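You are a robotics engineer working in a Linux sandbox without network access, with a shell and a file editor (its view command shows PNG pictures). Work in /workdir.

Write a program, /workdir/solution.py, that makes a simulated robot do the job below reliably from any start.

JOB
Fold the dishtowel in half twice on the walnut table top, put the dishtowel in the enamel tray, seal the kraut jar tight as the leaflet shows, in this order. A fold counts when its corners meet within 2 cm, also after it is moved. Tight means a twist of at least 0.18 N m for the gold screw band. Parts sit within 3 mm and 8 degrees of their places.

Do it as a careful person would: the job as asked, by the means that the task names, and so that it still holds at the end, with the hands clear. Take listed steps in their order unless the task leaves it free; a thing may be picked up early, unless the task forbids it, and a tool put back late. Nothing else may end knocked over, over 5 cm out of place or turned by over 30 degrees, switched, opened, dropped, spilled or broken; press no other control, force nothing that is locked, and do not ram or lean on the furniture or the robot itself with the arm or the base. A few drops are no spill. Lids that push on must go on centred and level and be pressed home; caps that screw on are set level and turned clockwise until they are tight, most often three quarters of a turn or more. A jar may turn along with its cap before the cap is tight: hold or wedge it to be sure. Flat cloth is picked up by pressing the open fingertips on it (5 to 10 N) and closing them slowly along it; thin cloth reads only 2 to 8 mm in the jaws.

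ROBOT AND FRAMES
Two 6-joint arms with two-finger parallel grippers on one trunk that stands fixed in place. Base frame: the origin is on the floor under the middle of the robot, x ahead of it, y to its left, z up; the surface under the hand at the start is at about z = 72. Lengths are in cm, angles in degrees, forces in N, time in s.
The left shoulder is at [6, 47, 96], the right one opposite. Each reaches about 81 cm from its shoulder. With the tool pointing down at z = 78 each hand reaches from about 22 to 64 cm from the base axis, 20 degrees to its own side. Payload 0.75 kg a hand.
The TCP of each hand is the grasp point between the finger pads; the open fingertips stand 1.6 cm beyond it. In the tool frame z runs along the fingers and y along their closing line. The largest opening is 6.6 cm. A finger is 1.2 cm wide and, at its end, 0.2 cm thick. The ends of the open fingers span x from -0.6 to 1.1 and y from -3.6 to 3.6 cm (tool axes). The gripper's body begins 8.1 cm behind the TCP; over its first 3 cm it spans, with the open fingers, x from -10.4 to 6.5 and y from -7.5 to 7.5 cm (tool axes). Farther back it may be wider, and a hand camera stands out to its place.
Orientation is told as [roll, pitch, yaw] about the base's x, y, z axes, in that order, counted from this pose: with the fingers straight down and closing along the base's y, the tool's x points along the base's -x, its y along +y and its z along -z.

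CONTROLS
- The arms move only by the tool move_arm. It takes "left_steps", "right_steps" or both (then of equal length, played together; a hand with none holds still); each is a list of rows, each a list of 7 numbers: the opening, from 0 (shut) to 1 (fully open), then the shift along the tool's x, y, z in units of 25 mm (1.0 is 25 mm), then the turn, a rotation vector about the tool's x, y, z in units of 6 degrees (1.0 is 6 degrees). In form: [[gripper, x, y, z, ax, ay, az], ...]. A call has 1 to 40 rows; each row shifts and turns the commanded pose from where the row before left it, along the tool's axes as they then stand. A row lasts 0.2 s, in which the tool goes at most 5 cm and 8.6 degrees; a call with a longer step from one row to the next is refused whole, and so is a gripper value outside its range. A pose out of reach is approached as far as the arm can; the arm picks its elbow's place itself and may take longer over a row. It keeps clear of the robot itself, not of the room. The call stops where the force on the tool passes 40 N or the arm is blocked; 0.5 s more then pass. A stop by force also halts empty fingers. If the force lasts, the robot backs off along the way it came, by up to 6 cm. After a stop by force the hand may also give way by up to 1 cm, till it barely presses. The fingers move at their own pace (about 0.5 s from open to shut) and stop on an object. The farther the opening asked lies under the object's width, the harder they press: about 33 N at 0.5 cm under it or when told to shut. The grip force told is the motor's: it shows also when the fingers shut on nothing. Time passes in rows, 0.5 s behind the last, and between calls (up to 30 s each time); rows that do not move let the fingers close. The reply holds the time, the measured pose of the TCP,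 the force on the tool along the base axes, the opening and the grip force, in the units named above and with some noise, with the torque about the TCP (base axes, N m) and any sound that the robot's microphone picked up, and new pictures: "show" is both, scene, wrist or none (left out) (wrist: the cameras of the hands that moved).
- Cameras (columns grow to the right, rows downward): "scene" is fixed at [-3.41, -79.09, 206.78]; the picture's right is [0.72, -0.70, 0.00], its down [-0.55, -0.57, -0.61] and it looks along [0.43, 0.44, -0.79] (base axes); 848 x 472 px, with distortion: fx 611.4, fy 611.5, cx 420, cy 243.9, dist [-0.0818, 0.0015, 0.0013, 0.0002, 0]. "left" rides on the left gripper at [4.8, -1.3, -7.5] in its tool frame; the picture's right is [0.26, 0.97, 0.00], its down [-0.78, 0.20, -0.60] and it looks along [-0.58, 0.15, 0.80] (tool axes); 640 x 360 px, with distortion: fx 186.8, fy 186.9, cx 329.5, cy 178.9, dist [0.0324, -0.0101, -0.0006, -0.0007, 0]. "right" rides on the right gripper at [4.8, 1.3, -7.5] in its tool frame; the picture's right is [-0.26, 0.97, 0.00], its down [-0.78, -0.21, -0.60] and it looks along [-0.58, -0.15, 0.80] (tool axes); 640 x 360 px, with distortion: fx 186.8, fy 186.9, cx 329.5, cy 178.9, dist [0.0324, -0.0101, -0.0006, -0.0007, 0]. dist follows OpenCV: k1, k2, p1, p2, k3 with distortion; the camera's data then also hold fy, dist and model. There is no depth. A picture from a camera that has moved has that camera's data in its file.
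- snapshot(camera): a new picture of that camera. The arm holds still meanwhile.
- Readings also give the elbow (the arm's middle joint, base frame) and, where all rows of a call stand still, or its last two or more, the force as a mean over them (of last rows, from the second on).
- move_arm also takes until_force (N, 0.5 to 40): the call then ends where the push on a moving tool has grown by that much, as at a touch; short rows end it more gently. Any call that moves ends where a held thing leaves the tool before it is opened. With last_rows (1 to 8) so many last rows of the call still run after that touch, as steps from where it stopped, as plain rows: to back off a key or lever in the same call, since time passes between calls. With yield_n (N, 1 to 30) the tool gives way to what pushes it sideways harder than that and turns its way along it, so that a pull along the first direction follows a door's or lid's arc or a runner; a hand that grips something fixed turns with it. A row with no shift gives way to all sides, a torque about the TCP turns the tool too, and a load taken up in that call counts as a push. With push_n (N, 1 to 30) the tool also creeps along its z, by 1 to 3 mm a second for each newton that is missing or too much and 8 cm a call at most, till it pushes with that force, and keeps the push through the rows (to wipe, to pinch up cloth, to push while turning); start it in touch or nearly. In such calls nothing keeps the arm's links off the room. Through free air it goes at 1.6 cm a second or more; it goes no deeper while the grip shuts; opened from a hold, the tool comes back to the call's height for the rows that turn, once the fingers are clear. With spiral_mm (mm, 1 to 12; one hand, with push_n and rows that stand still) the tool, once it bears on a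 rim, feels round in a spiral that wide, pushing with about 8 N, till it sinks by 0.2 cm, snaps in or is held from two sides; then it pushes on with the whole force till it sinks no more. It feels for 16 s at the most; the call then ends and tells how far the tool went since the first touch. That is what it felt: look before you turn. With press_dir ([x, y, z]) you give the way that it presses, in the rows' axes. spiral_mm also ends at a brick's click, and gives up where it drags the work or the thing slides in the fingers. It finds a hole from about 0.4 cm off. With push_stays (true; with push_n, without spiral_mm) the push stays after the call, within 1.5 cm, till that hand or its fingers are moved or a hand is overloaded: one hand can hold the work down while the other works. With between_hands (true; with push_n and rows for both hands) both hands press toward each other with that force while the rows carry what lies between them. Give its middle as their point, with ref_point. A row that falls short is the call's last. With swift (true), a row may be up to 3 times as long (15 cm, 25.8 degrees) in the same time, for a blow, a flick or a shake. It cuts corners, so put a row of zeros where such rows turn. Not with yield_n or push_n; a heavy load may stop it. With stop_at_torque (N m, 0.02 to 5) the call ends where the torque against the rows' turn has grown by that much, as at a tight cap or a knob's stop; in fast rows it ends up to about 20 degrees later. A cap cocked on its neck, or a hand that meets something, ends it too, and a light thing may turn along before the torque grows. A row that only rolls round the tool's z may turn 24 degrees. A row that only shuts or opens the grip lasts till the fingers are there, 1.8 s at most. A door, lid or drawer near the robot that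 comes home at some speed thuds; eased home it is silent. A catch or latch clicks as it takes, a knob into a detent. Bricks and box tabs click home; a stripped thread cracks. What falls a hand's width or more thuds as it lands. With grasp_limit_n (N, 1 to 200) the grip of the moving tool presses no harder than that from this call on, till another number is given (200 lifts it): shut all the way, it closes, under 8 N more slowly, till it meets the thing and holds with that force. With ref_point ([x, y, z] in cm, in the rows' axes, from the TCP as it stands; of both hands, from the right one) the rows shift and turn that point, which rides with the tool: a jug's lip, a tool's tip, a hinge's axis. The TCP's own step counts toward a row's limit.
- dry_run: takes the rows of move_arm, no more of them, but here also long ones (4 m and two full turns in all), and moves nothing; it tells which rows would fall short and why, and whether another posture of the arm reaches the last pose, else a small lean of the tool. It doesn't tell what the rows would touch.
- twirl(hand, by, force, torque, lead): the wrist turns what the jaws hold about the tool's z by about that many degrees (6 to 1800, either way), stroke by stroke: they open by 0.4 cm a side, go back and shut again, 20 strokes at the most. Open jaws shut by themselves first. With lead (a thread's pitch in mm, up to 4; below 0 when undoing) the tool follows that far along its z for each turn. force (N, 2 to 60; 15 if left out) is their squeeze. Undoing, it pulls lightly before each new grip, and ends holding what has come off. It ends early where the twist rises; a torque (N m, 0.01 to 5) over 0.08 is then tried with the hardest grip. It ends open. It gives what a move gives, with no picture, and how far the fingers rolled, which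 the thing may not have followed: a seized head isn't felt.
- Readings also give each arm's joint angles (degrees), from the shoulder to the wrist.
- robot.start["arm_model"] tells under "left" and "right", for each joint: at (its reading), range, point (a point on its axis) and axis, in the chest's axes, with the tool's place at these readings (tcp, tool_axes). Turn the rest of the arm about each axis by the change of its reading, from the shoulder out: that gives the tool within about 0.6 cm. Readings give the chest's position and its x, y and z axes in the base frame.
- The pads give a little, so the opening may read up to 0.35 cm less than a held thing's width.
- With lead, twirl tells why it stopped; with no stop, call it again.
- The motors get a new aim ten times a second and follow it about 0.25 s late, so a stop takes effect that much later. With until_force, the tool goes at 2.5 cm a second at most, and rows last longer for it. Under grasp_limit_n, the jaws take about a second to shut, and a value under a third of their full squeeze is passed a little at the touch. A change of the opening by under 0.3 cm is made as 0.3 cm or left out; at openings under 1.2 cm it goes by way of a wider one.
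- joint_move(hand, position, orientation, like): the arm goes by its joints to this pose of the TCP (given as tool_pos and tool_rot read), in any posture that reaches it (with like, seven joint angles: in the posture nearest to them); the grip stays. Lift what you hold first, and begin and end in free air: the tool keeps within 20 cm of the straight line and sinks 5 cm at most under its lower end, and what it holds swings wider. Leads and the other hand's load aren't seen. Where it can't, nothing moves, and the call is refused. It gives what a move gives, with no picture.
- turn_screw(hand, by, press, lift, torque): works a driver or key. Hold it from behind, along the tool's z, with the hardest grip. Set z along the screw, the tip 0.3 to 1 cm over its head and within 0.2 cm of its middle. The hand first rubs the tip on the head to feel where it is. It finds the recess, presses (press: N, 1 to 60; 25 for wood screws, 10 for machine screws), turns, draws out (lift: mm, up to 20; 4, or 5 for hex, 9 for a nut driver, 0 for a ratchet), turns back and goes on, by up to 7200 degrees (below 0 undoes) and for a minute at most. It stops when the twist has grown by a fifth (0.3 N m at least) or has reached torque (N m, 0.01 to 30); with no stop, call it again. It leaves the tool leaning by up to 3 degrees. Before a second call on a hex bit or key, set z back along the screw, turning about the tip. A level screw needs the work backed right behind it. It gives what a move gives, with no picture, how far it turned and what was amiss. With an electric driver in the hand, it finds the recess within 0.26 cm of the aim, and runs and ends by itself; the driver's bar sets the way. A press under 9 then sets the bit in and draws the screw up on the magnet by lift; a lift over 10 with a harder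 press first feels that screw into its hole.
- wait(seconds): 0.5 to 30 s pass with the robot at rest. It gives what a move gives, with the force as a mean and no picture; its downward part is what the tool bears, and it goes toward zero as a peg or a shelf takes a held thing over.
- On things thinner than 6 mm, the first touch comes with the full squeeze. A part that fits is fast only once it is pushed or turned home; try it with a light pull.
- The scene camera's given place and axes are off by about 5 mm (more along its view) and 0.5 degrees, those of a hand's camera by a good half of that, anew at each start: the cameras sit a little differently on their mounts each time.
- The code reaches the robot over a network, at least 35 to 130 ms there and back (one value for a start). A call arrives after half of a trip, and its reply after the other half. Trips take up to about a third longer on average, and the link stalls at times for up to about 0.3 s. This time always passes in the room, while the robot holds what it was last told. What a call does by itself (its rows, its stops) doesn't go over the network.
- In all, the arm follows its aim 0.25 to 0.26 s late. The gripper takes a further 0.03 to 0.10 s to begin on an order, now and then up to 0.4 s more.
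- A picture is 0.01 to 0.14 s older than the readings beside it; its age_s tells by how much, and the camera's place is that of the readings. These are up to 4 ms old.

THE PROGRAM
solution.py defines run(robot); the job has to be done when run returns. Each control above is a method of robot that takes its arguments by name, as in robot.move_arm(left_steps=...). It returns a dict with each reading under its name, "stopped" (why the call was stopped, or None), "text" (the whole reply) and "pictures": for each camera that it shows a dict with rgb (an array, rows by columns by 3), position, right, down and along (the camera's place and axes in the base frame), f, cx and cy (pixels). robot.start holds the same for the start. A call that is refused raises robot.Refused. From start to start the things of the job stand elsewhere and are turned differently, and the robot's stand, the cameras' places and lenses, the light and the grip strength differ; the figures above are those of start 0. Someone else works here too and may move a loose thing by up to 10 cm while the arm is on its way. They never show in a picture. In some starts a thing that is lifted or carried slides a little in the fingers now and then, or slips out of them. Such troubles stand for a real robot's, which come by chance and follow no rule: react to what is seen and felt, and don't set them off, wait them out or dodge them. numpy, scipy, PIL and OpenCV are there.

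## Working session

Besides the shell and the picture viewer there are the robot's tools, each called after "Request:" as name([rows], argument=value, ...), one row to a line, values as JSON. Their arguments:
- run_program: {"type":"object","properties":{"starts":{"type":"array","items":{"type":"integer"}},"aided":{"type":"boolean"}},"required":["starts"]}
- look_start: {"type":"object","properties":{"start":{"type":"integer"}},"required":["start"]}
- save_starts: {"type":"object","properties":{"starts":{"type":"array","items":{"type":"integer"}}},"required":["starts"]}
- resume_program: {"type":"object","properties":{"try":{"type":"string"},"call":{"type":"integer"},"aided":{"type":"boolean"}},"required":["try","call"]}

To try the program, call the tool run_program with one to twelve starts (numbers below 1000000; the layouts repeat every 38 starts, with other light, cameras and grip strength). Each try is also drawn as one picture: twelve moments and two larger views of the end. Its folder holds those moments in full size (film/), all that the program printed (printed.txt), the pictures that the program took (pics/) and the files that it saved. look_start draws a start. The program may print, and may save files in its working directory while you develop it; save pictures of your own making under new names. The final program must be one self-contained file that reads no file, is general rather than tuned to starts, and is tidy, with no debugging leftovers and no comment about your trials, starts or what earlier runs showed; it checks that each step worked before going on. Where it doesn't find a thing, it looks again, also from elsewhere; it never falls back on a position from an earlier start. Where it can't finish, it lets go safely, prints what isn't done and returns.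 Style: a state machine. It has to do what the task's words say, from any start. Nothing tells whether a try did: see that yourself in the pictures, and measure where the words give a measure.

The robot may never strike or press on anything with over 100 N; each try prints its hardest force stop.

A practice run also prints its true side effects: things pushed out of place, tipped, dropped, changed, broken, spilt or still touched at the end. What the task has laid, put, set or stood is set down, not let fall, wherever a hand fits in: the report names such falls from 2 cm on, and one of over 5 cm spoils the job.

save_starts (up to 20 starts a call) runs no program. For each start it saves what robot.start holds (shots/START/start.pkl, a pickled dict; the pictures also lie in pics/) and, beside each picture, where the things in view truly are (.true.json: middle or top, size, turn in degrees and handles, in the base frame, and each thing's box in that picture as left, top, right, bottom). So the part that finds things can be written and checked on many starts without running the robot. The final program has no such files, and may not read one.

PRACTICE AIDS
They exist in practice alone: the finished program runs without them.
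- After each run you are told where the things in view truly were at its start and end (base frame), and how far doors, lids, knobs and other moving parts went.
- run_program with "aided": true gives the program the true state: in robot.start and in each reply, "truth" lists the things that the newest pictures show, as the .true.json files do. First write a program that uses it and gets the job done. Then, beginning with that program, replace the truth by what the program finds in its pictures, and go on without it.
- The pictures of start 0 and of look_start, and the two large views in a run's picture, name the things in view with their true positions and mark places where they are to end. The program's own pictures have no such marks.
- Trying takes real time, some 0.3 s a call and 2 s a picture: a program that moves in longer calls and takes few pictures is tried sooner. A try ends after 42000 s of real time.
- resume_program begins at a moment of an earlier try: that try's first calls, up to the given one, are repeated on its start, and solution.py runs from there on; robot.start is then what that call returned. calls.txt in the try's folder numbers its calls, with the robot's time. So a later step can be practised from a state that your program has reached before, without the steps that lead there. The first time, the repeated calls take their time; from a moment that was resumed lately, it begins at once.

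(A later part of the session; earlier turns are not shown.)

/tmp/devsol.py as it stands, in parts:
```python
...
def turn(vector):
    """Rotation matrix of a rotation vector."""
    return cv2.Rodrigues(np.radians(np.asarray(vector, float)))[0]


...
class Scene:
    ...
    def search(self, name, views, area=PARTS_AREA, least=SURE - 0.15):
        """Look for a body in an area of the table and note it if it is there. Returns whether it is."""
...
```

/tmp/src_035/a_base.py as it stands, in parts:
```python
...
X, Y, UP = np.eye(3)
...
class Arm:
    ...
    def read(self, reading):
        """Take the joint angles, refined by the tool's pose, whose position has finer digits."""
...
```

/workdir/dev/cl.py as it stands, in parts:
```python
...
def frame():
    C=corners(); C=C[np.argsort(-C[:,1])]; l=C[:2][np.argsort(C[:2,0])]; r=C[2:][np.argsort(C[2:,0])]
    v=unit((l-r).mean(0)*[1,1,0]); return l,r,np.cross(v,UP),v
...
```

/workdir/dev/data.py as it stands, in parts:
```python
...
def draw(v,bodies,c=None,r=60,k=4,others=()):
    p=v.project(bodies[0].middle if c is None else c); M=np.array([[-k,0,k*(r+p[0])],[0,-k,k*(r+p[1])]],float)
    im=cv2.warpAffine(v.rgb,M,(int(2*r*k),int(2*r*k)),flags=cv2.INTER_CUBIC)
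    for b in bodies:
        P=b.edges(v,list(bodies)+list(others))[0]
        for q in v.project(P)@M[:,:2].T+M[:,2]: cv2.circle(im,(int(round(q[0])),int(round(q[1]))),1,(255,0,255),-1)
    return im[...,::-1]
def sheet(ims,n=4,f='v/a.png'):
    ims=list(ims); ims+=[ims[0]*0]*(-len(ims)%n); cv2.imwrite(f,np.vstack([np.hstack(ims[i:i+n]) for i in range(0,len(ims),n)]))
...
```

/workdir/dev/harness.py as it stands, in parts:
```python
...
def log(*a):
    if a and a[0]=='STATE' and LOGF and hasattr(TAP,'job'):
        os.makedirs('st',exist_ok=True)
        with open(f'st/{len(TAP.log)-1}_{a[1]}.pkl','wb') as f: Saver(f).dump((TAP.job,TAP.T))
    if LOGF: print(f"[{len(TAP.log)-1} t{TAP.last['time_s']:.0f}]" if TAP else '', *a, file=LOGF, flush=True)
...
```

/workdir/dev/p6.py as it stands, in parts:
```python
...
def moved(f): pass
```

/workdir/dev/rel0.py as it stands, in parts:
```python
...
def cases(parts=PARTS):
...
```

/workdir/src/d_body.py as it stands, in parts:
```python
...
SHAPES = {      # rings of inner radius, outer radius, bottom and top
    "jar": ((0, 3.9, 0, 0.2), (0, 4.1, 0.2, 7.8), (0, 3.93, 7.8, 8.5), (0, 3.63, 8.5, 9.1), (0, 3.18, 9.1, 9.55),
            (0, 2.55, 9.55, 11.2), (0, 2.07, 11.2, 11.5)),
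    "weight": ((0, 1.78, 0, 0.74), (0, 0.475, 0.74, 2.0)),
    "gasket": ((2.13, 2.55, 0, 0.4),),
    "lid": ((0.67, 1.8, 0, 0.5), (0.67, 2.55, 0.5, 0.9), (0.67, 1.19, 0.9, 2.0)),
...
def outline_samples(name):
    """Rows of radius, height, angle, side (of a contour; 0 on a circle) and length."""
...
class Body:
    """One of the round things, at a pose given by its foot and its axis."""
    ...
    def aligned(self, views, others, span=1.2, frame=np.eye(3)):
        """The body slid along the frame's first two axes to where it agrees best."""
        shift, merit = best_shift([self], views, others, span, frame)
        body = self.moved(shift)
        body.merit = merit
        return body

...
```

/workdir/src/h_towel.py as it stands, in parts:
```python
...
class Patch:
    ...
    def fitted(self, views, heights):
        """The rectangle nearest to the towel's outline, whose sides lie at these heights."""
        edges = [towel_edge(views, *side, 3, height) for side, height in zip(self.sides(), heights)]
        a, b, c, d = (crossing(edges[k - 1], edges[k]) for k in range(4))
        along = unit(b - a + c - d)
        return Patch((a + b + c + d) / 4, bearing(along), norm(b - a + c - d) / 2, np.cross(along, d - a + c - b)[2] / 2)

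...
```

```bash
cd /workdir; cat > dev/st1.py <<'E'
import glob,re,sys,collections
R=collections.defaultdict(list)
for d in sorted(glob.glob('/workdir/runs/04[1-9]_start*')+glob.glob('/workdir/runs/05[0-9]_start*')):
    try: L=open(d+'/log.txt').read().splitlines()
    except: continue
    part=None;n=None
    for l in L:
        if m:=re.search(r'\] inspected (\w+)',l): part=m[1]
        if 'STATE insert' in l: n=0;p=0
        elif n is not None:
            if re.search(r'\] stir ',l): n+=1
            if re.search(r'\] over ',l): p+=1
            if 'TROUBLE insert' in l: R[part].append(f"{max(n,p-1)}X({d[-10:].split('/')[-1].replace('_start','_')})"); n=None
            elif 'STATE' in l or 'let go' in l: R[part].append(str(max(n,p-1))); n=None
for k,v in R.items(): print(k,len(v),' '.join(v))
E
python3 dev/st1.py; grep -n "def stirring_rows" -A22 src/a_base.py
```

```text
weight 12 1 2 0 1 1 1 0 0 0 1 2 0
gasket 12 0 0 0 0 0 0 0 0 0 0 0 0
lid 12 0 0 0 0 0 0 0 0 0 0 0 0
band 13 1 0 0 0 0 0 0 0 0 1 7X(51_70) 1 0
bung 15 2 0 0 0 4 1 1 0 5 1 2 7X(51_71) 7X(51_71) 4 0
chamber 15 10X(1_107) 1 2 0 1X(51_24) 2 0 3X(51_32) 0 0 1 1 0 1X(51_71) 1
bell 12 0 0 0 0 0 0 0 0 0 0 7X(51_71) 0
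cap 10 0 0 0 1 0 0 1 1 0 0
292:    def stirring_rows(self, point, shift, radius, phase):
293-        """Rows that shift a point of the tool and swing it out and back in a level spiral.
294-
295-        The motion comes mostly from the wrist, so that the big joints keep pressing down.
296-        """
297-        position, _, jacobian = self.forward(self.q)
298-        ease = np.array([0.3, 0, 0.1, 1, 1, 0])
299-        motion = jacobian[:3] + np.radians(np.cross(jacobian[3:].T, point - position)).T
300-        joints = ease[:, None] * np.linalg.pinv(motion * ease)
301-        centre = self.aim + joints @ shift
302-        offsets = [radius * np.sin(np.pi * step / 18) ** 0.6 * toward(phase + 55 * step) for step in range(1, 18)]
303-        return [self.row_toward(centre + joints @ offset, self.opening) for offset in offsets + [np.zeros(3)]]
304-
305-    def rolling_rows(self, degrees, pace):
306-        """Rows that turn the last joint alone, clockwise as seen from behind the hand."""
307-        count, spin = int(np.ceil(abs(degrees) / pace)), turn(UP * degrees)
308-        self.command, self.goal = (self.command[0], self.command[1] @ spin), (self.goal[0], self.goal[1] @ spin)
309-        self.aim = self.inverse(*self.command, self.aim + np.eye(6)[5] * self.hand * degrees)
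310-        return [[float(self.opening / JAWS), 0, 0, 0, 0, 0, float(degrees / count / 6)]] * count
311-
312-    def resting_row(self):
313-        """A row that takes the lead off the joints, which would else creep on."""
314-        return self.row_toward(self.wanted + self.dead_band(self.wanted)[0], self.opening)
```

```bash
cd /workdir; for d in runs/051_start*; do echo "== $d"; awk '/inspected chamber/{p=1} /inspected bell/{p=0} p' $d/log.txt | grep "\] \(down\|sunk\|TROUBLE\|let go\|examined\)" | cut -c1-125 | sed 's/^\[[0-9 t]*\] //'; done | head -120
```

```text
== runs/051_start107
down [ 0.12 -0.14 -0.26] [ 4.79 -4.94 14.89] [-0.3  0.2] z13.9 T2
down [ 0.03 -0.02 -0.28] [ 0.72 -0.67 11.88] [-0.3  0.2] z13.9 T2
down [-0.04 -0.13 -0.3 ] [ 5.31 -5.21 15.58] [-0.4  0.1] z13.8 T3
down [-0.03  0.1  -0.31] [ 1.07  0.27 11.87] [-0.4  0.4] z13.8 T4
down [ 0.28  0.04 -0.34] [ 4.9  -6.49 15.24] [-0.1  0.3] z13.8 T4
down [-0.29 -0.02 -0.36] [ 4.19 -5.84 14.99] [-0.7  0.3] z13.8 T5
down [ 0.21  0.13 -0.35] [-0.78  2.13 11.36] [-0.2  0.4] z13.8 T5
down [-0.15  0.14 -0.37] [ 4.46 -6.22 15.45] [-0.5  0.4] z13.7 T6
down [ 0.13  0.27 -0.34] [ 2.8  -4.17 14.82] [-0.2  0.5] z13.8 T7
down [-0.13 -0.29 -0.43] [ 4.56 -6.   13.62] [-0.5  0. ] z13.6 T9
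sunk [ 0.08 -0.32 -0.68] [ 6.11 -7.12 13.21] [-0.2 -0.1] z13.3 T17
down [-0.09  0.23 -0.54] [ 2.68 -2.2   8.82] [-0.3  0.5] z13.4 T18
sunk [ 0.17  0.13 -0.83] [ 9.26 -8.72 12.91] [-0.1  0.4] z13.0 T27
TROUBLE insert the chamber does not go in 
down [ 0.16 -0.2  -0.1 ] [-1.24  0.17 11.56] [ 0.1 -0.1] z13.8 T3
down [-0.17 -0.06 -0.55] [ 0.25 -0.33  5.1 ] [-0.2  0.1] z13.3 T3
sunk [-0.19 -0.05 -1.22] [ 4.19 -5.18  3.78] [-0.2  0.1] z12.7 T3
let go [-0.1  0. ] z12.3 T1
examined [0.04 0.01 0.04] chamber [33.6  6.4 87. ] lean 1 m0.58 err [-0.17 -0.03  0.06] T1 [-0.1  0. ] z12.3 T1
== runs/051_start11
down [ 0.   -0.06 -0.31] [ 2.53 -0.4   8.8 ] [-0.2 -0.1] z13.9 T0
down [ 0.03  0.16 -0.39] [ 1.78 -1.01  7.38] [-0.1  0.1] z13.7 T0
down [-0.08  0.16 -0.71] [-3.57  3.76  6.19] [-0.2  0.1] z13.4 T1
sunk [ 0.07  0.12 -1.49] [ 6.5  -6.92  3.91] [-0.1  0.1] z12.6 T2
let go [-0.1  0.1] z12.2 T3
examined [-0.06  0.05 -0.17] chamber [34.1  7.7 86.9] lean 2 m0.55 err [-0.09  0.01  0.02] T3 [-0.1  0.1] z12.2 T3
== runs/051_start12
down [ 0.13  0.   -0.67] [ 2.88 -2.55  7.78] [0.  0.1] z13.5 T1
sunk [ 0.18  0.03 -1.47] [ 2.88 -3.06  2.69] [0.  0.1] z12.7 T1
let go [0.  0.1] z12.3 T1
examined [ 0.07  0.02 -0.08] chamber [38.3 17.3 86.9] lean 1 m0.41 err [-0.09 -0.53 -0.03] T1 [0.  0.1] z12.3 T1
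== runs/051_start24
down [ 0.16 -0.03 -0.52] [ 0.35 -2.02  9.53] [-0.3  0. ] z13.7 T4
sunk [ 0.39 -0.11 -0.73] [ 0.58 -4.18 11.27] [-0.1 -0.1] z13.4 T9
down [ 0.07 -0.04 -0.45] [-0.35 -2.05  8.12] [-0.5 -0.1] z13.7 T10
sunk [ 0.22 -0.11 -0.84] [ 4.16 -8.04 10.32] [-0.3 -0.1] z13.3 T14
TROUBLE insert the chamber does not go in 
down [ 0.03  0.   -0.34] [ 0.48 -2.42  4.86] [-0.2 -0.1] z13.6 T2
down [-0.03 -0.14 -0.19] [-0.09 -0.17  9.02] [-0.1 -0.2] z13.7 T1
down [-0.08 -0.01 -0.55] [ 2.05 -2.    6.84] [-0.2  0. ] z13.4 T1
sunk [-0.    0.03 -1.28] [ 2.77 -3.31  4.27] [-0.1  0. ] z12.7 T1
let go [-0.2 -0.1] z12.2 T3
examined [-0.15 -0.02 -0.11] chamber [38.6 11.3 86.9] lean 3 m0.46 err [-0.51 -0.46 -0.04] T3 [-0.2 -0.1] z12.2 T3
== runs/051_start30
down [-0.17 -0.   -0.96] [-4.28  2.2   3.93] [0.  0.1] z12.7 T0
sunk [-0.2  -0.08 -1.45] [16.07 -7.69  8.51] [-0.1  0. ] z12.3 T0
let go [0. 0.] z12.3 T0
examined [-0.05 -0.03 -0.06] chamber [37.1  9.5 87.1] lean 1 m0.50 err [ 0.16 -0.13  0.28] T0 [0. 0.] z12.3 T0
== runs/051_start32
down [-0.04 -0.24 -0.44] [ 2.75 -4.12 10.07] [-0.3 -0.3] z13.9 T1
sunk [ 0.16 -0.43 -0.59] [ 3.49 -4.42 12.96] [-0.2 -0.5] z13.8 T1
down [-0.03 -0.12 -0.5 ] [-1.4   2.9   6.96] [-0.3 -0.2] z13.8 T2
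sunk [ 0.06 -0.27 -0.63] [ 5.74 -9.89 13.9 ] [-0.3 -0.3] z13.7 T3
down [-0.03  0.   -0.53] [ 2.62 -5.42 11.11] [-0.3 -0.1] z13.7 T4
sunk [ 0.11 -0.09 -0.65] [ 1.5  -4.08 10.72] [-0.2 -0.1] z13.6 T7
down [ 0.02 -0.02 -0.61] [ 2.95 -3.79  9.97] [-0.2 -0.1] z13.6 T9
sunk [ 0.2  -0.14 -0.77] [ 6.5  -7.77 12.6 ] [-0.1 -0.2] z13.3 T13
TROUBLE insert the chamber does not go in 
down [-0.06  0.03 -0.8 ] [ 1.34 -2.62  4.67] [-0.2  0. ] z13.3 T2
sunk [-0.07  0.08 -1.55] [ 2.84 -4.39  2.43] [-0.2  0. ] z12.5 T2
let go [-0.1  0. ] z12.3 T0
examined [0.02 0.05 0.03] chamber [32.1  5.6 87.1] lean 1 m0.58 err [-0.09  0.5   0.26] T0 [-0.1  0. ] z12.3 T0
== runs/051_start36
down [ 0.14  0.04 -0.7 ] [ 3.47 -2.88  9.79] [0.1 0. ] z13.3 T2
sunk [ 0.09  0.12 -1.62] [ 4.11 -5.54  3.16] [0. 0.] z12.4 T2
let go [0. 0.] z12.3 T1
examined [ 0.07  0.02 -0.02] chamber [42.1 13.8 86.8] lean 1 m0.45 err [ 0.61 -0.24 -0.06] T1 [0. 0.] z12.3 T1
== runs/051_start49
down [-0.02 -0.01 -0.35] [ 5.63 -2.92  9.92] [ 0.  -0.2] z13.7 T0
down [ 0.02  0.16 -1.01] [-5.28  3.58  3.46] [0. 0.] z13.1 T1
sunk [ 0.06  0.18 -1.79] [11.59 -9.47  6.31] [0. 0.] z12.3 T0
let go [0. 0.] z12.3 T0
examined [-0.02  0.14 -0.  ] chamber [34.5  7.5 87. ] lean 1 m0.48 err [-0.01  0.12  0.19] T0 [0. 0.] z12.3 T0
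== runs/051_start51
down [ 0.19 -0.19  0.02] [ 4.09 -4.43 16.37] [ 0.1 -0.3] z13.8 T1
down [ 0.07  0.04 -0.77] [ 2.52 -3.71  5.4 ] [ 0.  -0.1] z13.0 T2
sunk [ 0.12  0.02 -1.55] [ 2.92 -5.81  5.83] [ 0.  -0.1] z12.3 T1
let go [ 0.  -0.1] z12.3 T1
examined [0.06 0.04 0.03] chamber [34.4  7.5 86.8] lean 1 m0.54 err [ 0.33  0.02 -0.07] T1 [ 0.  -0.1] z12.3 T1
== runs/051_start69
down [ 0.09  0.06 -0.49] [ 1.91 -0.48  6.88] [-0.2  0.1] z13.7 T1
sunk [ 0.16  0.12 -1.45] [ 5.86 -8.77  4.03] [-0.1  0.1] z12.8 T1
let go [-0.1  0.1] z12.3 T1
examined [0.06 0.04 0.07] chamber [34.   6.2 87.1] lean 0 m0.50 err [-0.07  0.06  0.23] T1 [-0.1  0.1] z12.3 T1
== runs/051_start70
== runs/051_start71
down [ 0.06  0.03 -0.23] [ 5.24 -4.    8.99] [-0.1  0. ] z13.9 T2
down [-0.2  -0.06 -0.51] [-0.5   1.03  9.8 ] [-0.4 -0.1] z13.7 T4
sunk [ 0.05 -0.13 -0.93] [ 12.09 -10.51  12.39] [-0.1 -0.2] z13.4 T14
TROUBLE insert the chamber does not go in 
down [ 0.11 -0.21 -0.12] [-0.29 -1.2  11.6 ] [ 0.  -0.3] z14.0 T0
down [-0.08  0.04 -0.9 ] [ 2.1  -2.14  5.46] [-0.1 -0.1] z13.3 T0
sunk [-0.06  0.07 -1.31] [ 5.53 -4.05  4.64] [-0.1 -0.1] z12.8 T0
let go [-0.2 -0.2] z12.2 T5
examined [-0.12 -0.13  0.07] chamber [39.8 11.3 87.3] lean 4 m0.57 err [ 0.15 -0.19  0.37] T5 [-0.2 -0.2] z12.2 T5
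```

```bash
cd /workdir; cat dev/ins2.py; for d in runs/051_start*; do awk '/inspected bell/{p=1} /inspected cap/{p=0} p' $d/log.txt | grep "\] \(down\|sunk\|examined\)" | cut -c1-135 | sed 's/^\[[0-9 t]*\] //' | head -3; done
```

```text
import glob,re,sys,collections,numpy as np
np.set_printoptions(precision=2,suppress=True,linewidth=200)
R=collections.defaultdict(list)
num=lambda s:np.array([float(x) for x in s.split()])
for f in sorted(sum((glob.glob(f'/workdir/runs/{r}_start*/log.txt') for r in sys.argv[1:]),[])):
    part=None; first=False; loads=[]
    for l in open(f):
        if m:=re.search(r'\] inspected (\w+)',l): part=m[1]; loads=[]; seen=False
        if m:=re.search(r'\] at grasp \S+ \[([^\]]*)\]',l): loads=[num(m[1])]
        if m:=re.search(r'\] load \[([^\]]*)\] \[([^\]]*)\] merit (\S+)',l): loads.append(num(m[1])); ax=num(m[2]); me=float(m[3])
        if (m:=re.search(r'\] over \[([^\]]*)\] \[[^\]]*\] \[([^\]]*)\] z(\S+) T(\d+)',l)) and not seen:
            seen=True; R[part].append((f.split('/')[-2].replace('_start','/'),num(m[2])-num(m[1])[:2],float(m[3])-num(m[1])[2],int(m[4]),loads[1]-loads[0],loads[-1]-loads[1],ax,me))
for p,v in R.items():
    E=np.array([x[1] for x in v]); print(p,len(v),'truth-model',E.mean(0),E.std(0),'z',np.mean([x[2] for x in v]).round(2),np.std([x[2] for x in v]).round(2),'lift',np.mean([x[4] for x in v],0),'side',np.mean([x[5] for x in v],0),np.std([x[5] for x in v],0))
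    if p in('chamber','bell'):
        for x in v: print('    ',x[0],x[1],round(x[2],2),'T',x[3],x[4],x[5],x[6],x[7])
down [-0.03  0.08 -0.42] [ 4.   -5.88  3.28] [-0.1  0. ] z17.2 T2
sunk [ 0.08  0.19 -2.39] [  6.48 -11.49   4.9 ] [0.  0.1] z15.3 T1
examined [-0.11  0.05 -0.21] bell [33.5  6.5 88. ] lean 2 m0.55 err [-0.23 -0.03 -0.18] T1 [-0.2  0.1] z14.7 T1
down [ 0.05  0.05 -0.33] [ 3.95 -6.02  3.6 ] [-0.5  0.1] z17.4 T5
sunk [-0.03  0.06 -2.32] [ 3.29 -7.8   3.13] [-0.5  0.2] z15.4 T8
examined [0.08 0.12 0.1 ] bell [34.2  7.8 88.3] lean 3 m0.57 err [-0.02  0.03  0.  ] T3 [-0.1  0.2] z14.7 T3
down [ 0.08  0.01 -0.31] [ 5.85 -5.24  2.24] [0.1 0.1] z17.3 T1
sunk [ 0.15  0.05 -2.2 ] [ 6.87 -7.3   3.05] [0.1 0.1] z15.4 T1
examined [0.16 0.01 0.05] bell [38.5 17.3 88.2] lean 1 m0.55 err [-0.03 -0.51 -0.11] T1 [0.1 0.1] z14.7 T1
down [ 0.08  0.07 -0.22] [ 4.6  -5.11  2.83] [-0.3 -0.1] z17.3 T1
sunk [ 0.18  0.08 -2.15] [ 4.4  -4.89  2.35] [-0.2  0. ] z15.4 T1
examined [-0.07 -0.03  0.03] bell [38.6 11.4 88.2] lean 2 m0.57 err [-0.49 -0.51 -0.15] T2 [-0.2  0. ] z14.7 T2
down [ 0.08  0.14 -0.44] [ 7.47 -4.71  2.76] [0.3 0.2] z18.0 T1
sunk [ 0.07 -0.08 -1.56] [ 5.58 -3.57  8.79] [0.4 0.1] z17.2 T6
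examined [ 0.18  0.   -0.12] bell [37.3  9.5 88.2] lean 3 m0.54 err [ 0.3  -0.09  0.02] T0 [0.1 0. ] z14.7 T0
down [ 0.03  0.1  -0.28] [ 3.99 -5.26  2.72] [-0.1  0.1] z17.4 T1
sunk [-0.05  0.07 -2.33] [  7.1  -11.72   5.06] [-0.2  0.1] z15.4 T1
examined [ 0.09 -0.   -0.21] bell [32.2  5.6 88.1] lean 2 m0.56 err [-0.06  0.47 -0.07] T0 [0. 0.] z14.7 T0
down [-0.06  0.07 -0.61] [ 2.79 -2.26  4.76] [-0.1  0. ] z17.0 T0
sunk [-0.1   0.11 -2.26] [ 7.53 -7.47  2.96] [-0.2  0.1] z15.3 T1
examined [ 0.03 -0.08 -0.19] bell [42.1 13.6 87.9] lean 1 m0.56 err [ 0.68 -0.36 -0.28] T1 [-0.1  0. ] z14.7 T1
down [-0.12  0.21 -0.49] [ 7.16 -9.38  3.96] [-0.6  0.2] z18.0 T5
sunk [-0.15  0.19 -2.06] [ 10.71 -14.71   8.76] [-0.6  0.2] z17.2 T3
examined [-0.05  0.05 -0.14] bell [34.4  7.6 88.1] lean 2 m0.51 err [ 0.08  0.17 -0.19] T1 [-0.2  0. ] z14.7 T1
down [-0.01 -0.07 -0.38] [ 2.74 -4.55  2.12] [ 0.  -0.2] z17.3 T1
sunk [-0.02 -0.01 -2.39] [ 5.15 -7.32  3.4 ] [ 0.  -0.1] z15.3 T1
examined [ 0.15  0.04 -0.  ] bell [34.5  7.6 88.1] lean 2 m0.56 err [ 0.45 -0.01 -0.1 ] T1 [0. 0.] z14.7 T1
down [ 0.11  0.08 -0.37] [ 2.03 -2.81  5.34] [-0.1  0.1] z18.4 T0
sunk [ 0.2   0.21 -2.33] [ 8.49 -9.59  3.18] [0.  0.2] z16.4 T0
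examined [-0.03  0.05 -0.15] bell [34.   6.2 88.3] lean 3 m0.58 err [-0.08  0.11 -0.05] T1 [-0.1  0.1] z14.7 T1
down [-0.07 -0.01 -0.11] [ 0.24 -1.42  1.72] [-0.5 -0.3] z17.6 T1
down [ 0.01 -0.04 -0.24] [ 7.14 -6.67  4.43] [-0.2 -0.4] z18.0 T16
sunk [ 0.29 -0.24 -1.73] [ 7.95 -7.38  8.8 ] [ 0.  -0.5] z17.2 T15
```

```bash
cd /workdir; ls -t dev | head -14; cat dev/rel0.py; cat dev/rel.py
```

```text
st1.py
mockj.py
rf.py
cov2.py
cov1.py
cov0.py
st
p6.py
harness.py
lp.py
rel0.py
rel.py
ins2.py
ins.py
exec(open('/workdir/dev/data.py').read())
import types
def cases(parts=PARTS):
    for run,call,part,base,vs,bodies,held,T in pickle.load(open('/tmp/rel.pkl','rb')):
        if part not in parts: continue
        V=[]
        for d in vs:
            v=View.__new__(View); v.__dict__.update(d); v.arm=types.SimpleNamespace(white=d['white']); V.append(v)
        B={n:Body(n,*b) for n,b in bodies.items()}
        yield run,call,part,B[base],V,B,Body(part,*held),T
exec(open('/workdir/dev/data.py').read())
import glob,sys
out=[]
for d in sorted(glob.glob('runs/051_start*'))+sorted(glob.glob('runs/036_start*')):
    if not os.path.exists(d+'/kept.pkl'): continue
    K=[k for k in pickle.load(open(d+'/kept.pkl','rb')) if len(k)==6 and k[5] is not None and k[1] in PARTS]
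    if not K: continue
    L=pickle.load(open(d+'/log.pkl','rb')); arms,views,T=load(d); txt=open(d+'/log.txt').read()
    for call,part,base,eyes,bodies,held in K:
        vs=[[v for v in views if v.arm.name==n and v.call<=call][-1] for n,e in eyes]
        for v,(n,e) in zip(vs,eyes): v.eye=e
        TT={}
        for e in L[:call+1]:
            for t in e[2].get('truth') or []: TT[t['name']]=t
        out.append((d.split('/')[1],call,part,base,[{k:getattr(v,k) for k in('rgb','size','lens','distortion','eye','axes','open','width','tool')}|{'white':v.arm.white} for v in vs],bodies,held,{k:TT[n] for k,n in NAMES.items() if n in TT}))
    print(d,len(K),flush=True)
pickle.dump(out,open('/tmp/rel.pkl','wb'))
```

```bash
cd /workdir; ls -la /tmp/rel.pkl; cat > dev/rel2.py <<'E'
exec(open('/workdir/dev/rel0.py').read())
ims=[]
for run,call,part,base,V,B,held,T in cases(['bell']):
    others=list(B.values()); frame=V[0].tool[1]
    tb=np.array(T['chamber']['centre'])-base.middle     # world shift
    true=np.array(T['bell']['centre'])-np.array(T['jar']['centre'])+B['jar'].middle
    fit=held.fitted(V,others,(0.1,0.1,0.1,0.5,1.5,0.5),(3,2,2,1.5,1.5),frame)
    g=[held.moved(0,turn(frame[:,1]*l)).aligned(V,others,1.0,frame[:,[0,2,1]]) for l in (0,-6,6)]
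    slid=max(g,key=lambda x:x.merit).fitted(V,others,(0.5,0.1,0.5,1,3,1),frame=frame)
    so=fit.aligned(V[1:],others,.55,V[1].axes); ao=fit.aligned(V[:1],others,.55,frame[:,[0,2,1]])
    print(run[:3],run[9:].ljust(4),'T',T['bell']['tilt'],'held',held.middle-true,'fit',fit.middle-true,round(fit.merit,2),'slid',slid.middle-true,round(slid.merit,2),'side',so.middle-true)
    if run.startswith('051') and run[9:] in('30','49','69','12'): ims+=[draw(v,[fit],r=40,k=4,others=others) for v in V]
sheet(ims,4)
E
OMP_NUM_THREADS=1 python3 dev/rel2.py
```

```text
-rw-r--r-- 1 agent agent 312266065 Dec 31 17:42 /tmp/rel.pkl
051 107  T 1 held [ 0.21  0.08 -0.21] fit [ 0.16  0.11 -0.13] 0.45 slid [ 0.57  0.07 -0.55] 0.52 side [ 0.57  0.03 -0.78]
051 11   T 5 held [ 0.53  0.06 -0.59] fit [ 0.52  0.06 -0.59] 0.46 slid [ 0.72  0.05 -0.85] 0.52 side [-0.12  0.21 -1.01]
051 12   T 0 held [ 0.05 -0.09 -0.24] fit [ 0.03 -0.09 -0.19] 0.46 slid [ 0.4  -0.01 -0.92] 0.58 side [ 0.11 -0.09 -0.77]
051 24   T 1 held [-0.02  0.1  -0.26] fit [-0.02  0.11 -0.21] 0.39 slid [ 0.14  0.13 -1.08] 0.41 side [-0.27  0.17 -0.71]
051 30   T 1 held [ 0.1   0.16 -0.28] fit [ 0.05  0.15 -0.29] 0.42 slid [-0.15  0.04 -1.12] 0.5 side [-0.17  0.2  -0.38]
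051 30   T 3 held [ 0.14  0.22 -0.27] fit [ 0.08  0.19 -0.27] 0.38 slid [-0.3  -0.03 -0.95] 0.46 side [-0.41  0.3  -0.02]
051 32   T 1 held [ 0.19  0.13 -0.19] fit [ 0.18  0.13 -0.16] 0.49 slid [ 0.08  0.12 -0.  ] 0.51 side [ 0.08  0.14 -0.  ]
051 36   T 0 held [-0.04  0.04  0.03] fit [-0.03  0.04 -0.12] 0.51 slid [ 0.31  0.08 -0.91] 0.51 side [-0.47  0.17 -0.58]
051 49   T 1 held [0.15 0.03 0.06] fit [ 0.18  0.02 -0.02] 0.43 slid [ 0.45  0.08 -1.05] 0.53 side [-0.2   0.09 -0.5 ]
051 51   T 1 held [-0.02  0.07 -0.12] fit [ 0.03  0.07 -0.16] 0.48 slid [ 0.49  0.   -0.98] 0.55 side [ 0.25  0.04 -0.77]
051 69   T 0 held [ 0.15  0.04 -0.18] fit [ 0.17  0.02 -0.12] 0.44 slid [ 0.23  0.14 -1.11] 0.56 side [-0.18  0.11 -0.47]
051 71   T 0 held [ 0.16 -0.06 -0.23] fit [ 0.11 -0.05 -0.13] 0.43 slid [ 0.52 -0.03 -0.86] 0.48 side [-0.2   0.05 -0.62]
051 71   T 23 held [-0.35  0.09 -0.23] fit [-0.39  0.07 -0.16] 0.26 slid [-0.1   0.07 -0.84] 0.49 side [-0.17  0.05 -0.78]
036 15   T 1 held [ 0.25  0.15 -0.13] fit [ 0.22  0.17 -0.13] 0.48 slid [ 0.65  0.16 -0.94] 0.51 side [ 0.22  0.17 -0.13]
036 17   T 4 held [ 0.45 -0.05 -0.65] fit [ 0.47 -0.04 -0.68] 0.41 slid [ 0.81 -0.09 -1.35] 0.49 side [ 0.04  0.1  -1.14]
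036 21   T 0 held [ 0.14 -0.02 -0.04] fit [ 0.13 -0.   -0.05] 0.48 slid [ 0.28  0.   -0.84] 0.55 side [ 0.28 -0.   -0.65]
036 26   T 0 held [ 0.04 -0.04 -0.16] fit [ 0.04 -0.03 -0.12] 0.47 slid [ 0.15 -0.04 -0.93] 0.51 side [ 0.19 -0.04 -0.72]
036 29   T 5 held [ 0.41  0.14 -0.53] fit [ 0.39  0.13 -0.58] 0.5 slid [ 0.56  0.13 -0.83] 0.53 side [-0.08  0.25 -0.9 ]
036 33   T 4 held [ 0.27 -0.01 -0.61] fit [ 0.27 -0.01 -0.59] 0.4 slid [-0.58  0.18 -1.08] 0.42 side [-0.3   0.14 -1.03]
036 39   T 4 held [ 0.35  0.08 -0.43] fit [ 0.29  0.08 -0.51] 0.51 slid [ 0.38  0.1  -0.72] 0.56 side [-0.04  0.17 -0.78]
```

View /workdir/v/a.png

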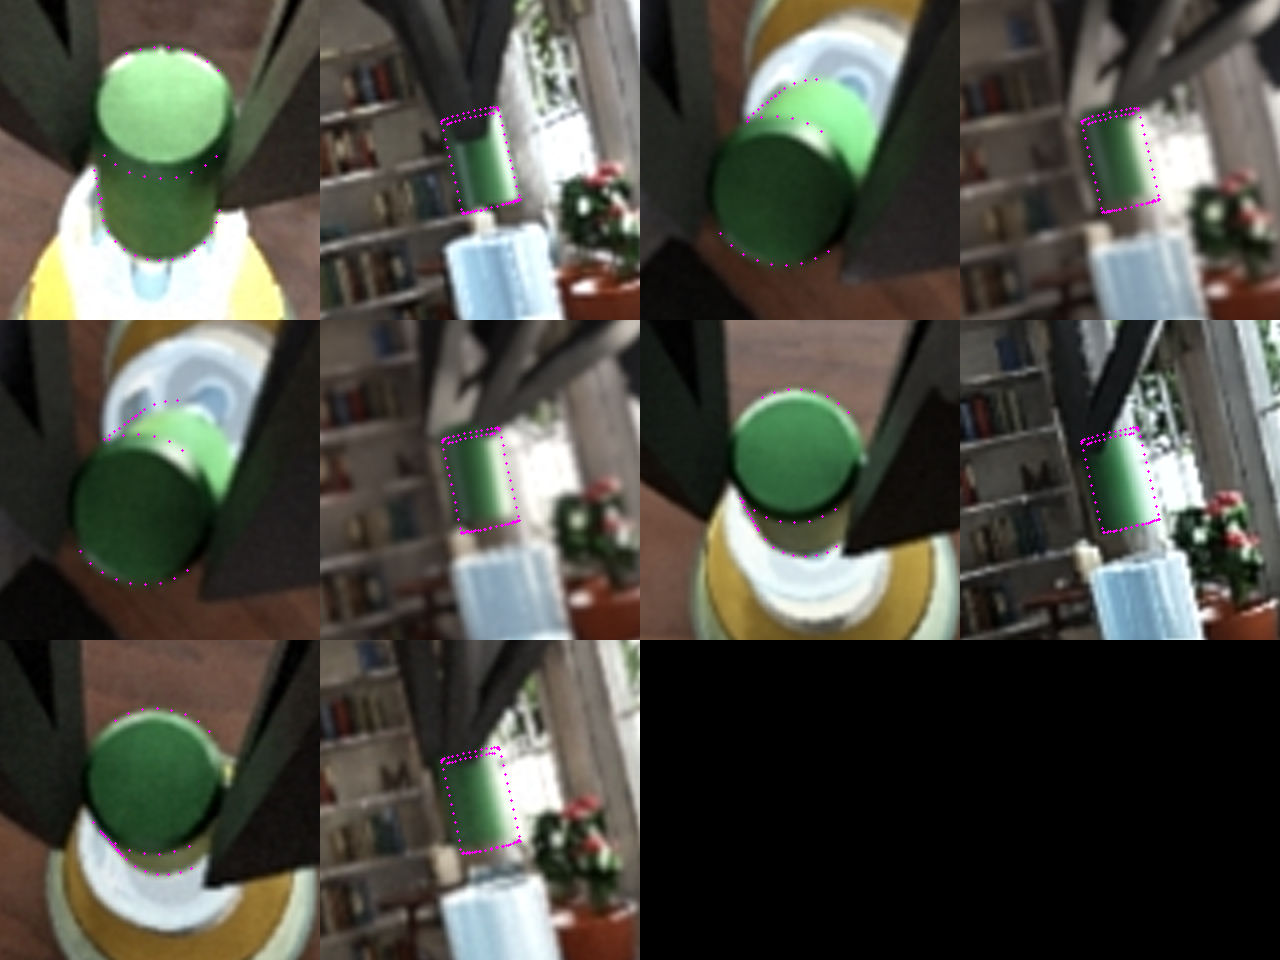

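```bash
cd /workdir; cat > dev/rel3.py <<'E'
exec(open('/workdir/dev/rel0.py').read())
C=list(cases(['bell']))
for shape in [((0.78,.95,0,2.9),(0,.95,2.9,3.05))]+[((0.78,.95,0,z),(0,r,z,3.05)) for r in(.72,.8,.87) for z in(2.6,2.75,2.9)]:
    SHAPES['bell']=shape; outline_samples.cache_clear(); E=[];M=[]
    for run,call,part,base,V,B,held,T in C:
        if T['bell']['tilt']>10: continue
        others=list(B.values()); frame=V[0].tool[1]; held=Body('bell',held.foot,held.axis)
        true=np.array(T['bell']['centre'])-np.array(T['jar']['centre'])+B['jar'].middle
        fit=held.fitted(V,others,(0.1,0.1,0.1,0.5,1.5,0.5),(3,2,2,1.5,1.5),frame)
        g=[held.moved(0,turn(frame[:,1]*l)).aligned(V,others,1.0,frame[:,[0,2,1]]) for l in (0,-6,6)]
        slid=max(g,key=lambda x:x.merit).fitted(V,others,(0.5,0.1,0.5,1,3,1),frame=frame)
        E.append(np.r_[fit.middle-true,slid.middle-true]); M.append((fit.merit,slid.merit))
    print(shape[1],np.mean(M,0),np.mean(E,0),np.std(E,0),flush=True)
E
OMP_NUM_THREADS=1 python3 dev/rel3.py
```

```text
(0, 0.95, 2.9, 3.05) [0.45 0.51] [ 0.17  0.05 -0.27  0.3   0.06 -0.9 ] [0.15 0.08 0.21 0.35 0.07 0.27]
(0, 0.72, 2.6, 3.05) [0.43 0.48] [ 0.18  0.05 -0.23  0.23  0.02 -0.45] [0.15 0.08 0.19 0.24 0.07 0.34]
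(0, 0.72, 2.75, 3.05) [0.45 0.48] [ 0.18  0.05 -0.24  0.19  0.03 -0.4 ] [0.15 0.07 0.22 0.17 0.07 0.38]
(0, 0.72, 2.9, 3.05) [0.48 0.5 ] [ 0.18  0.05 -0.24  0.22  0.04 -0.38] [0.16 0.07 0.21 0.21 0.07 0.42]
(0, 0.8, 2.6, 3.05) [0.44 0.48] [ 0.19  0.05 -0.23  0.22  0.03 -0.53] [0.14 0.08 0.19 0.32 0.09 0.37]
(0, 0.8, 2.75, 3.05) [0.47 0.5 ] [ 0.19  0.05 -0.24  0.21  0.05 -0.41] [0.15 0.07 0.22 0.19 0.08 0.38]
(0, 0.8, 2.9, 3.05) [0.5  0.52] [ 0.18  0.05 -0.25  0.23  0.03 -0.43] [0.15 0.07 0.21 0.24 0.08 0.39]
(0, 0.87, 2.6, 3.05) [0.43 0.47] [ 0.18  0.06 -0.23  0.18  0.05 -0.59] [0.13 0.08 0.19 0.39 0.08 0.37]
(0, 0.87, 2.75, 3.05) [0.44 0.5 ] [ 0.18  0.05 -0.24  0.29  0.03 -0.57] [0.15 0.08 0.22 0.29 0.07 0.33]
(0, 0.87, 2.9, 3.05) [0.47 0.53] [ 0.19  0.05 -0.25  0.31  0.04 -0.64] [0.15 0.08 0.21 0.28 0.07 0.32]
```

```bash
cd /workdir; python3 - <<'E'
import glob,re,collections
R=collections.defaultdict(list)
for d in sorted(glob.glob('/workdir/runs/051_start*')+glob.glob('/workdir/runs/036_start*')):
    part=None
    for l in open(d+'/log.txt'):
        if m:=re.search(r'\] inspected (\w+)',l): part=m[1]
        if m:=re.search(r'\] (sunk|down) \[([^\]]*)\] \[([^\]]*)\] .* z(\S+)',l):
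            if part in('weight','band','bung','cap'): R[part,m[1]].append(f"{float(m[2].split()[2]):.2f}/{m[4]}")
for k,v in sorted(R.items()): print(k,' '.join(v))
E
grep -A22 "STATE insert" runs/051_start70/log.txt | awk '/stir 0.70/{p=1} {a[NR]=$0} END{}1' | grep -B10 -A1 "does not go in" | cut -c1-120
```

```text
('band', 'down') -0.21/12.0 -0.19/11.9 -0.36/11.8 -0.26/11.7 -0.15/11.9 -0.19/11.9 -0.13/12.0 -0.27/11.8 -0.47/11.6 -0.35/11.8 -0.56/11.5 -0.58/11.3 -0.31/11.8 -0.50/11.6 -0.28/11.9 -0.32/11.8 -0.14/12.1 0.02/11.8 -0.19/11.8 -0.53/11.5
('band', 'sunk') -1.18/11.0 -1.15/11.0 -1.22/11.0 -1.04/11.0 -1.12/11.0 -1.21/11.0 -1.14/11.0 -0.51/11.5 -1.05/10.9 -1.19/11.0 -1.15/11.0 -1.08/11.0 -1.13/10.9 -0.92/10.9 -1.08/11.0 -1.15/11.0 -1.11/11.0 -1.26/11.0 -1.03/11.0 -1.18/11.0
('bung', 'down') -0.18/13.0 -0.21/12.9 -0.26/12.9 -0.33/12.8 -0.27/12.9 -0.16/12.9 -0.20/13.5 -0.16/12.9 -0.34/12.7 -0.32/13.0 -0.42/13.0 -0.12/13.1 -0.17/13.0 -0.13/13.1 -0.21/12.9 -0.18/12.9 -0.22/12.8 -0.18/12.9 -0.06/13.1 -0.08/13.1 -0.15/13.0 -0.25/13.8
('bung', 'sunk') -0.26/12.9 -0.53/12.7 -0.32/12.9 -0.55/12.6 -0.42/12.7 -0.27/12.9 -0.28/12.9 -0.28/12.9 -0.53/12.6 -0.53/12.6 -0.54/13.1 -0.25/12.8 -0.40/12.7 -0.33/12.7 -0.45/12.9 -0.50/12.9 -0.27/12.9 -0.42/12.8 -0.37/12.8 -0.36/12.8 -0.39/12.7 -0.28/12.8 -0.29/12.8 -0.30/12.8 -0.36/12.7 -0.26/12.8 -0.32/12.8 -0.25/12.8 -0.38/12.7 -0.23/12.9 -0.23/12.9 -0.40/12.7 -0.71/13.3
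('cap', 'down') -0.31/17.3 -0.31/17.3 -0.28/17.3 -0.53/16.5 -0.32/17.3 -0.29/17.2 -0.46/17.0 -0.29/17.3 -0.25/17.2 -0.51/17.0 -0.12/17.3 -0.24/17.3 -0.36/17.3 -0.20/17.4 -0.15/17.4 -0.27/17.3 -0.55/17.2
('cap', 'sunk') -0.62/17.0 -0.83/16.7 -0.46/17.2 -0.67/16.7 -0.57/16.8 -0.59/16.9 -0.68/16.8 -0.89/16.7 -0.56/16.9 -0.79/16.7 -0.73/16.8 -0.77/16.7 -0.94/16.7 -0.29/17.3 -0.71/16.8 -0.76/16.8 -0.61/16.9 -0.61/17.1
('weight', 'down') -0.07/11.5 -0.06/11.4 -0.11/11.3 0.01/11.4 -0.20/11.4 -0.08/11.4 -0.45/11.2 -0.20/11.4 -0.20/11.2 -0.32/11.5 -0.07/11.2 -0.02/11.5 -0.26/11.2 -0.12/11.0 -0.20/11.3 -0.08/11.4 -0.22/11.1 -0.32/11.2 -0.36/10.9 -0.09/11.4 -0.01/11.5 -0.21/11.3
('weight', 'sunk') -2.33/9.2 -2.34/9.2 -2.11/9.2 -2.40/9.2 -2.22/9.3 -2.41/9.2 -2.36/9.2 -2.27/9.2 -2.23/9.6 -2.04/9.2 -2.28/9.2 -2.30/9.2 -2.04/9.1 -2.23/9.2 -2.28/9.2 -2.15/9.2 -2.35/9.2 -2.07/9.2 -2.27/9.2 -2.29/9.2 -2.35/9.2
[246 t553] STATE insert
[246 t553] over [-0.02 -0.    0.31] [-2.4  3.3 -2.5] [-0.3 -0.1] z12.3 T1
[247 t555] down [ 0.05 -0.02  0.02] [-1.54  1.46  2.74] [-0.2 -0.1] z11.8 T4
[248 t559] stir 0.25 [ 0.08  0.11 -0.03] [-0.2  2.1  2.6] [-0.2  0. ] z11.8 T4
[249 t563] stir 0.33 [ 0.16 -0.03 -0.07] [0.3 0.9 0.4] [-0.1 -0.1] z11.8 T3
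[250 t567] stir 0.40 [-0.01  0.06 -0.07] [-1.   2.4  0.5] [-0.2  0. ] z12.0 T1
[251 t572] stir 0.47 [-0.01  0.06 -0.11] [-3.7  5.8 -1. ] [-0.2  0. ] z11.9 T1
[252 t576] stir 0.55 [ 0.06 -0.09 -0.11] [ 1.8 -1.4  0.6] [ 0.  -0.2] z11.9 T2
[253 t580] stir 0.62 [-0.06  0.15 -0.12] [1.  0.2 1.7] [-0.1  0. ] z11.8 T3
[254 t584] stir 0.70 [-0.04 -0.13 -0.16] [ 4.8 -5.1  3.2] [-0.1 -0.2] z11.8 T3
[254 t584] TROUBLE insert the band does not go in 
[254 t584] STATE regain_part
```

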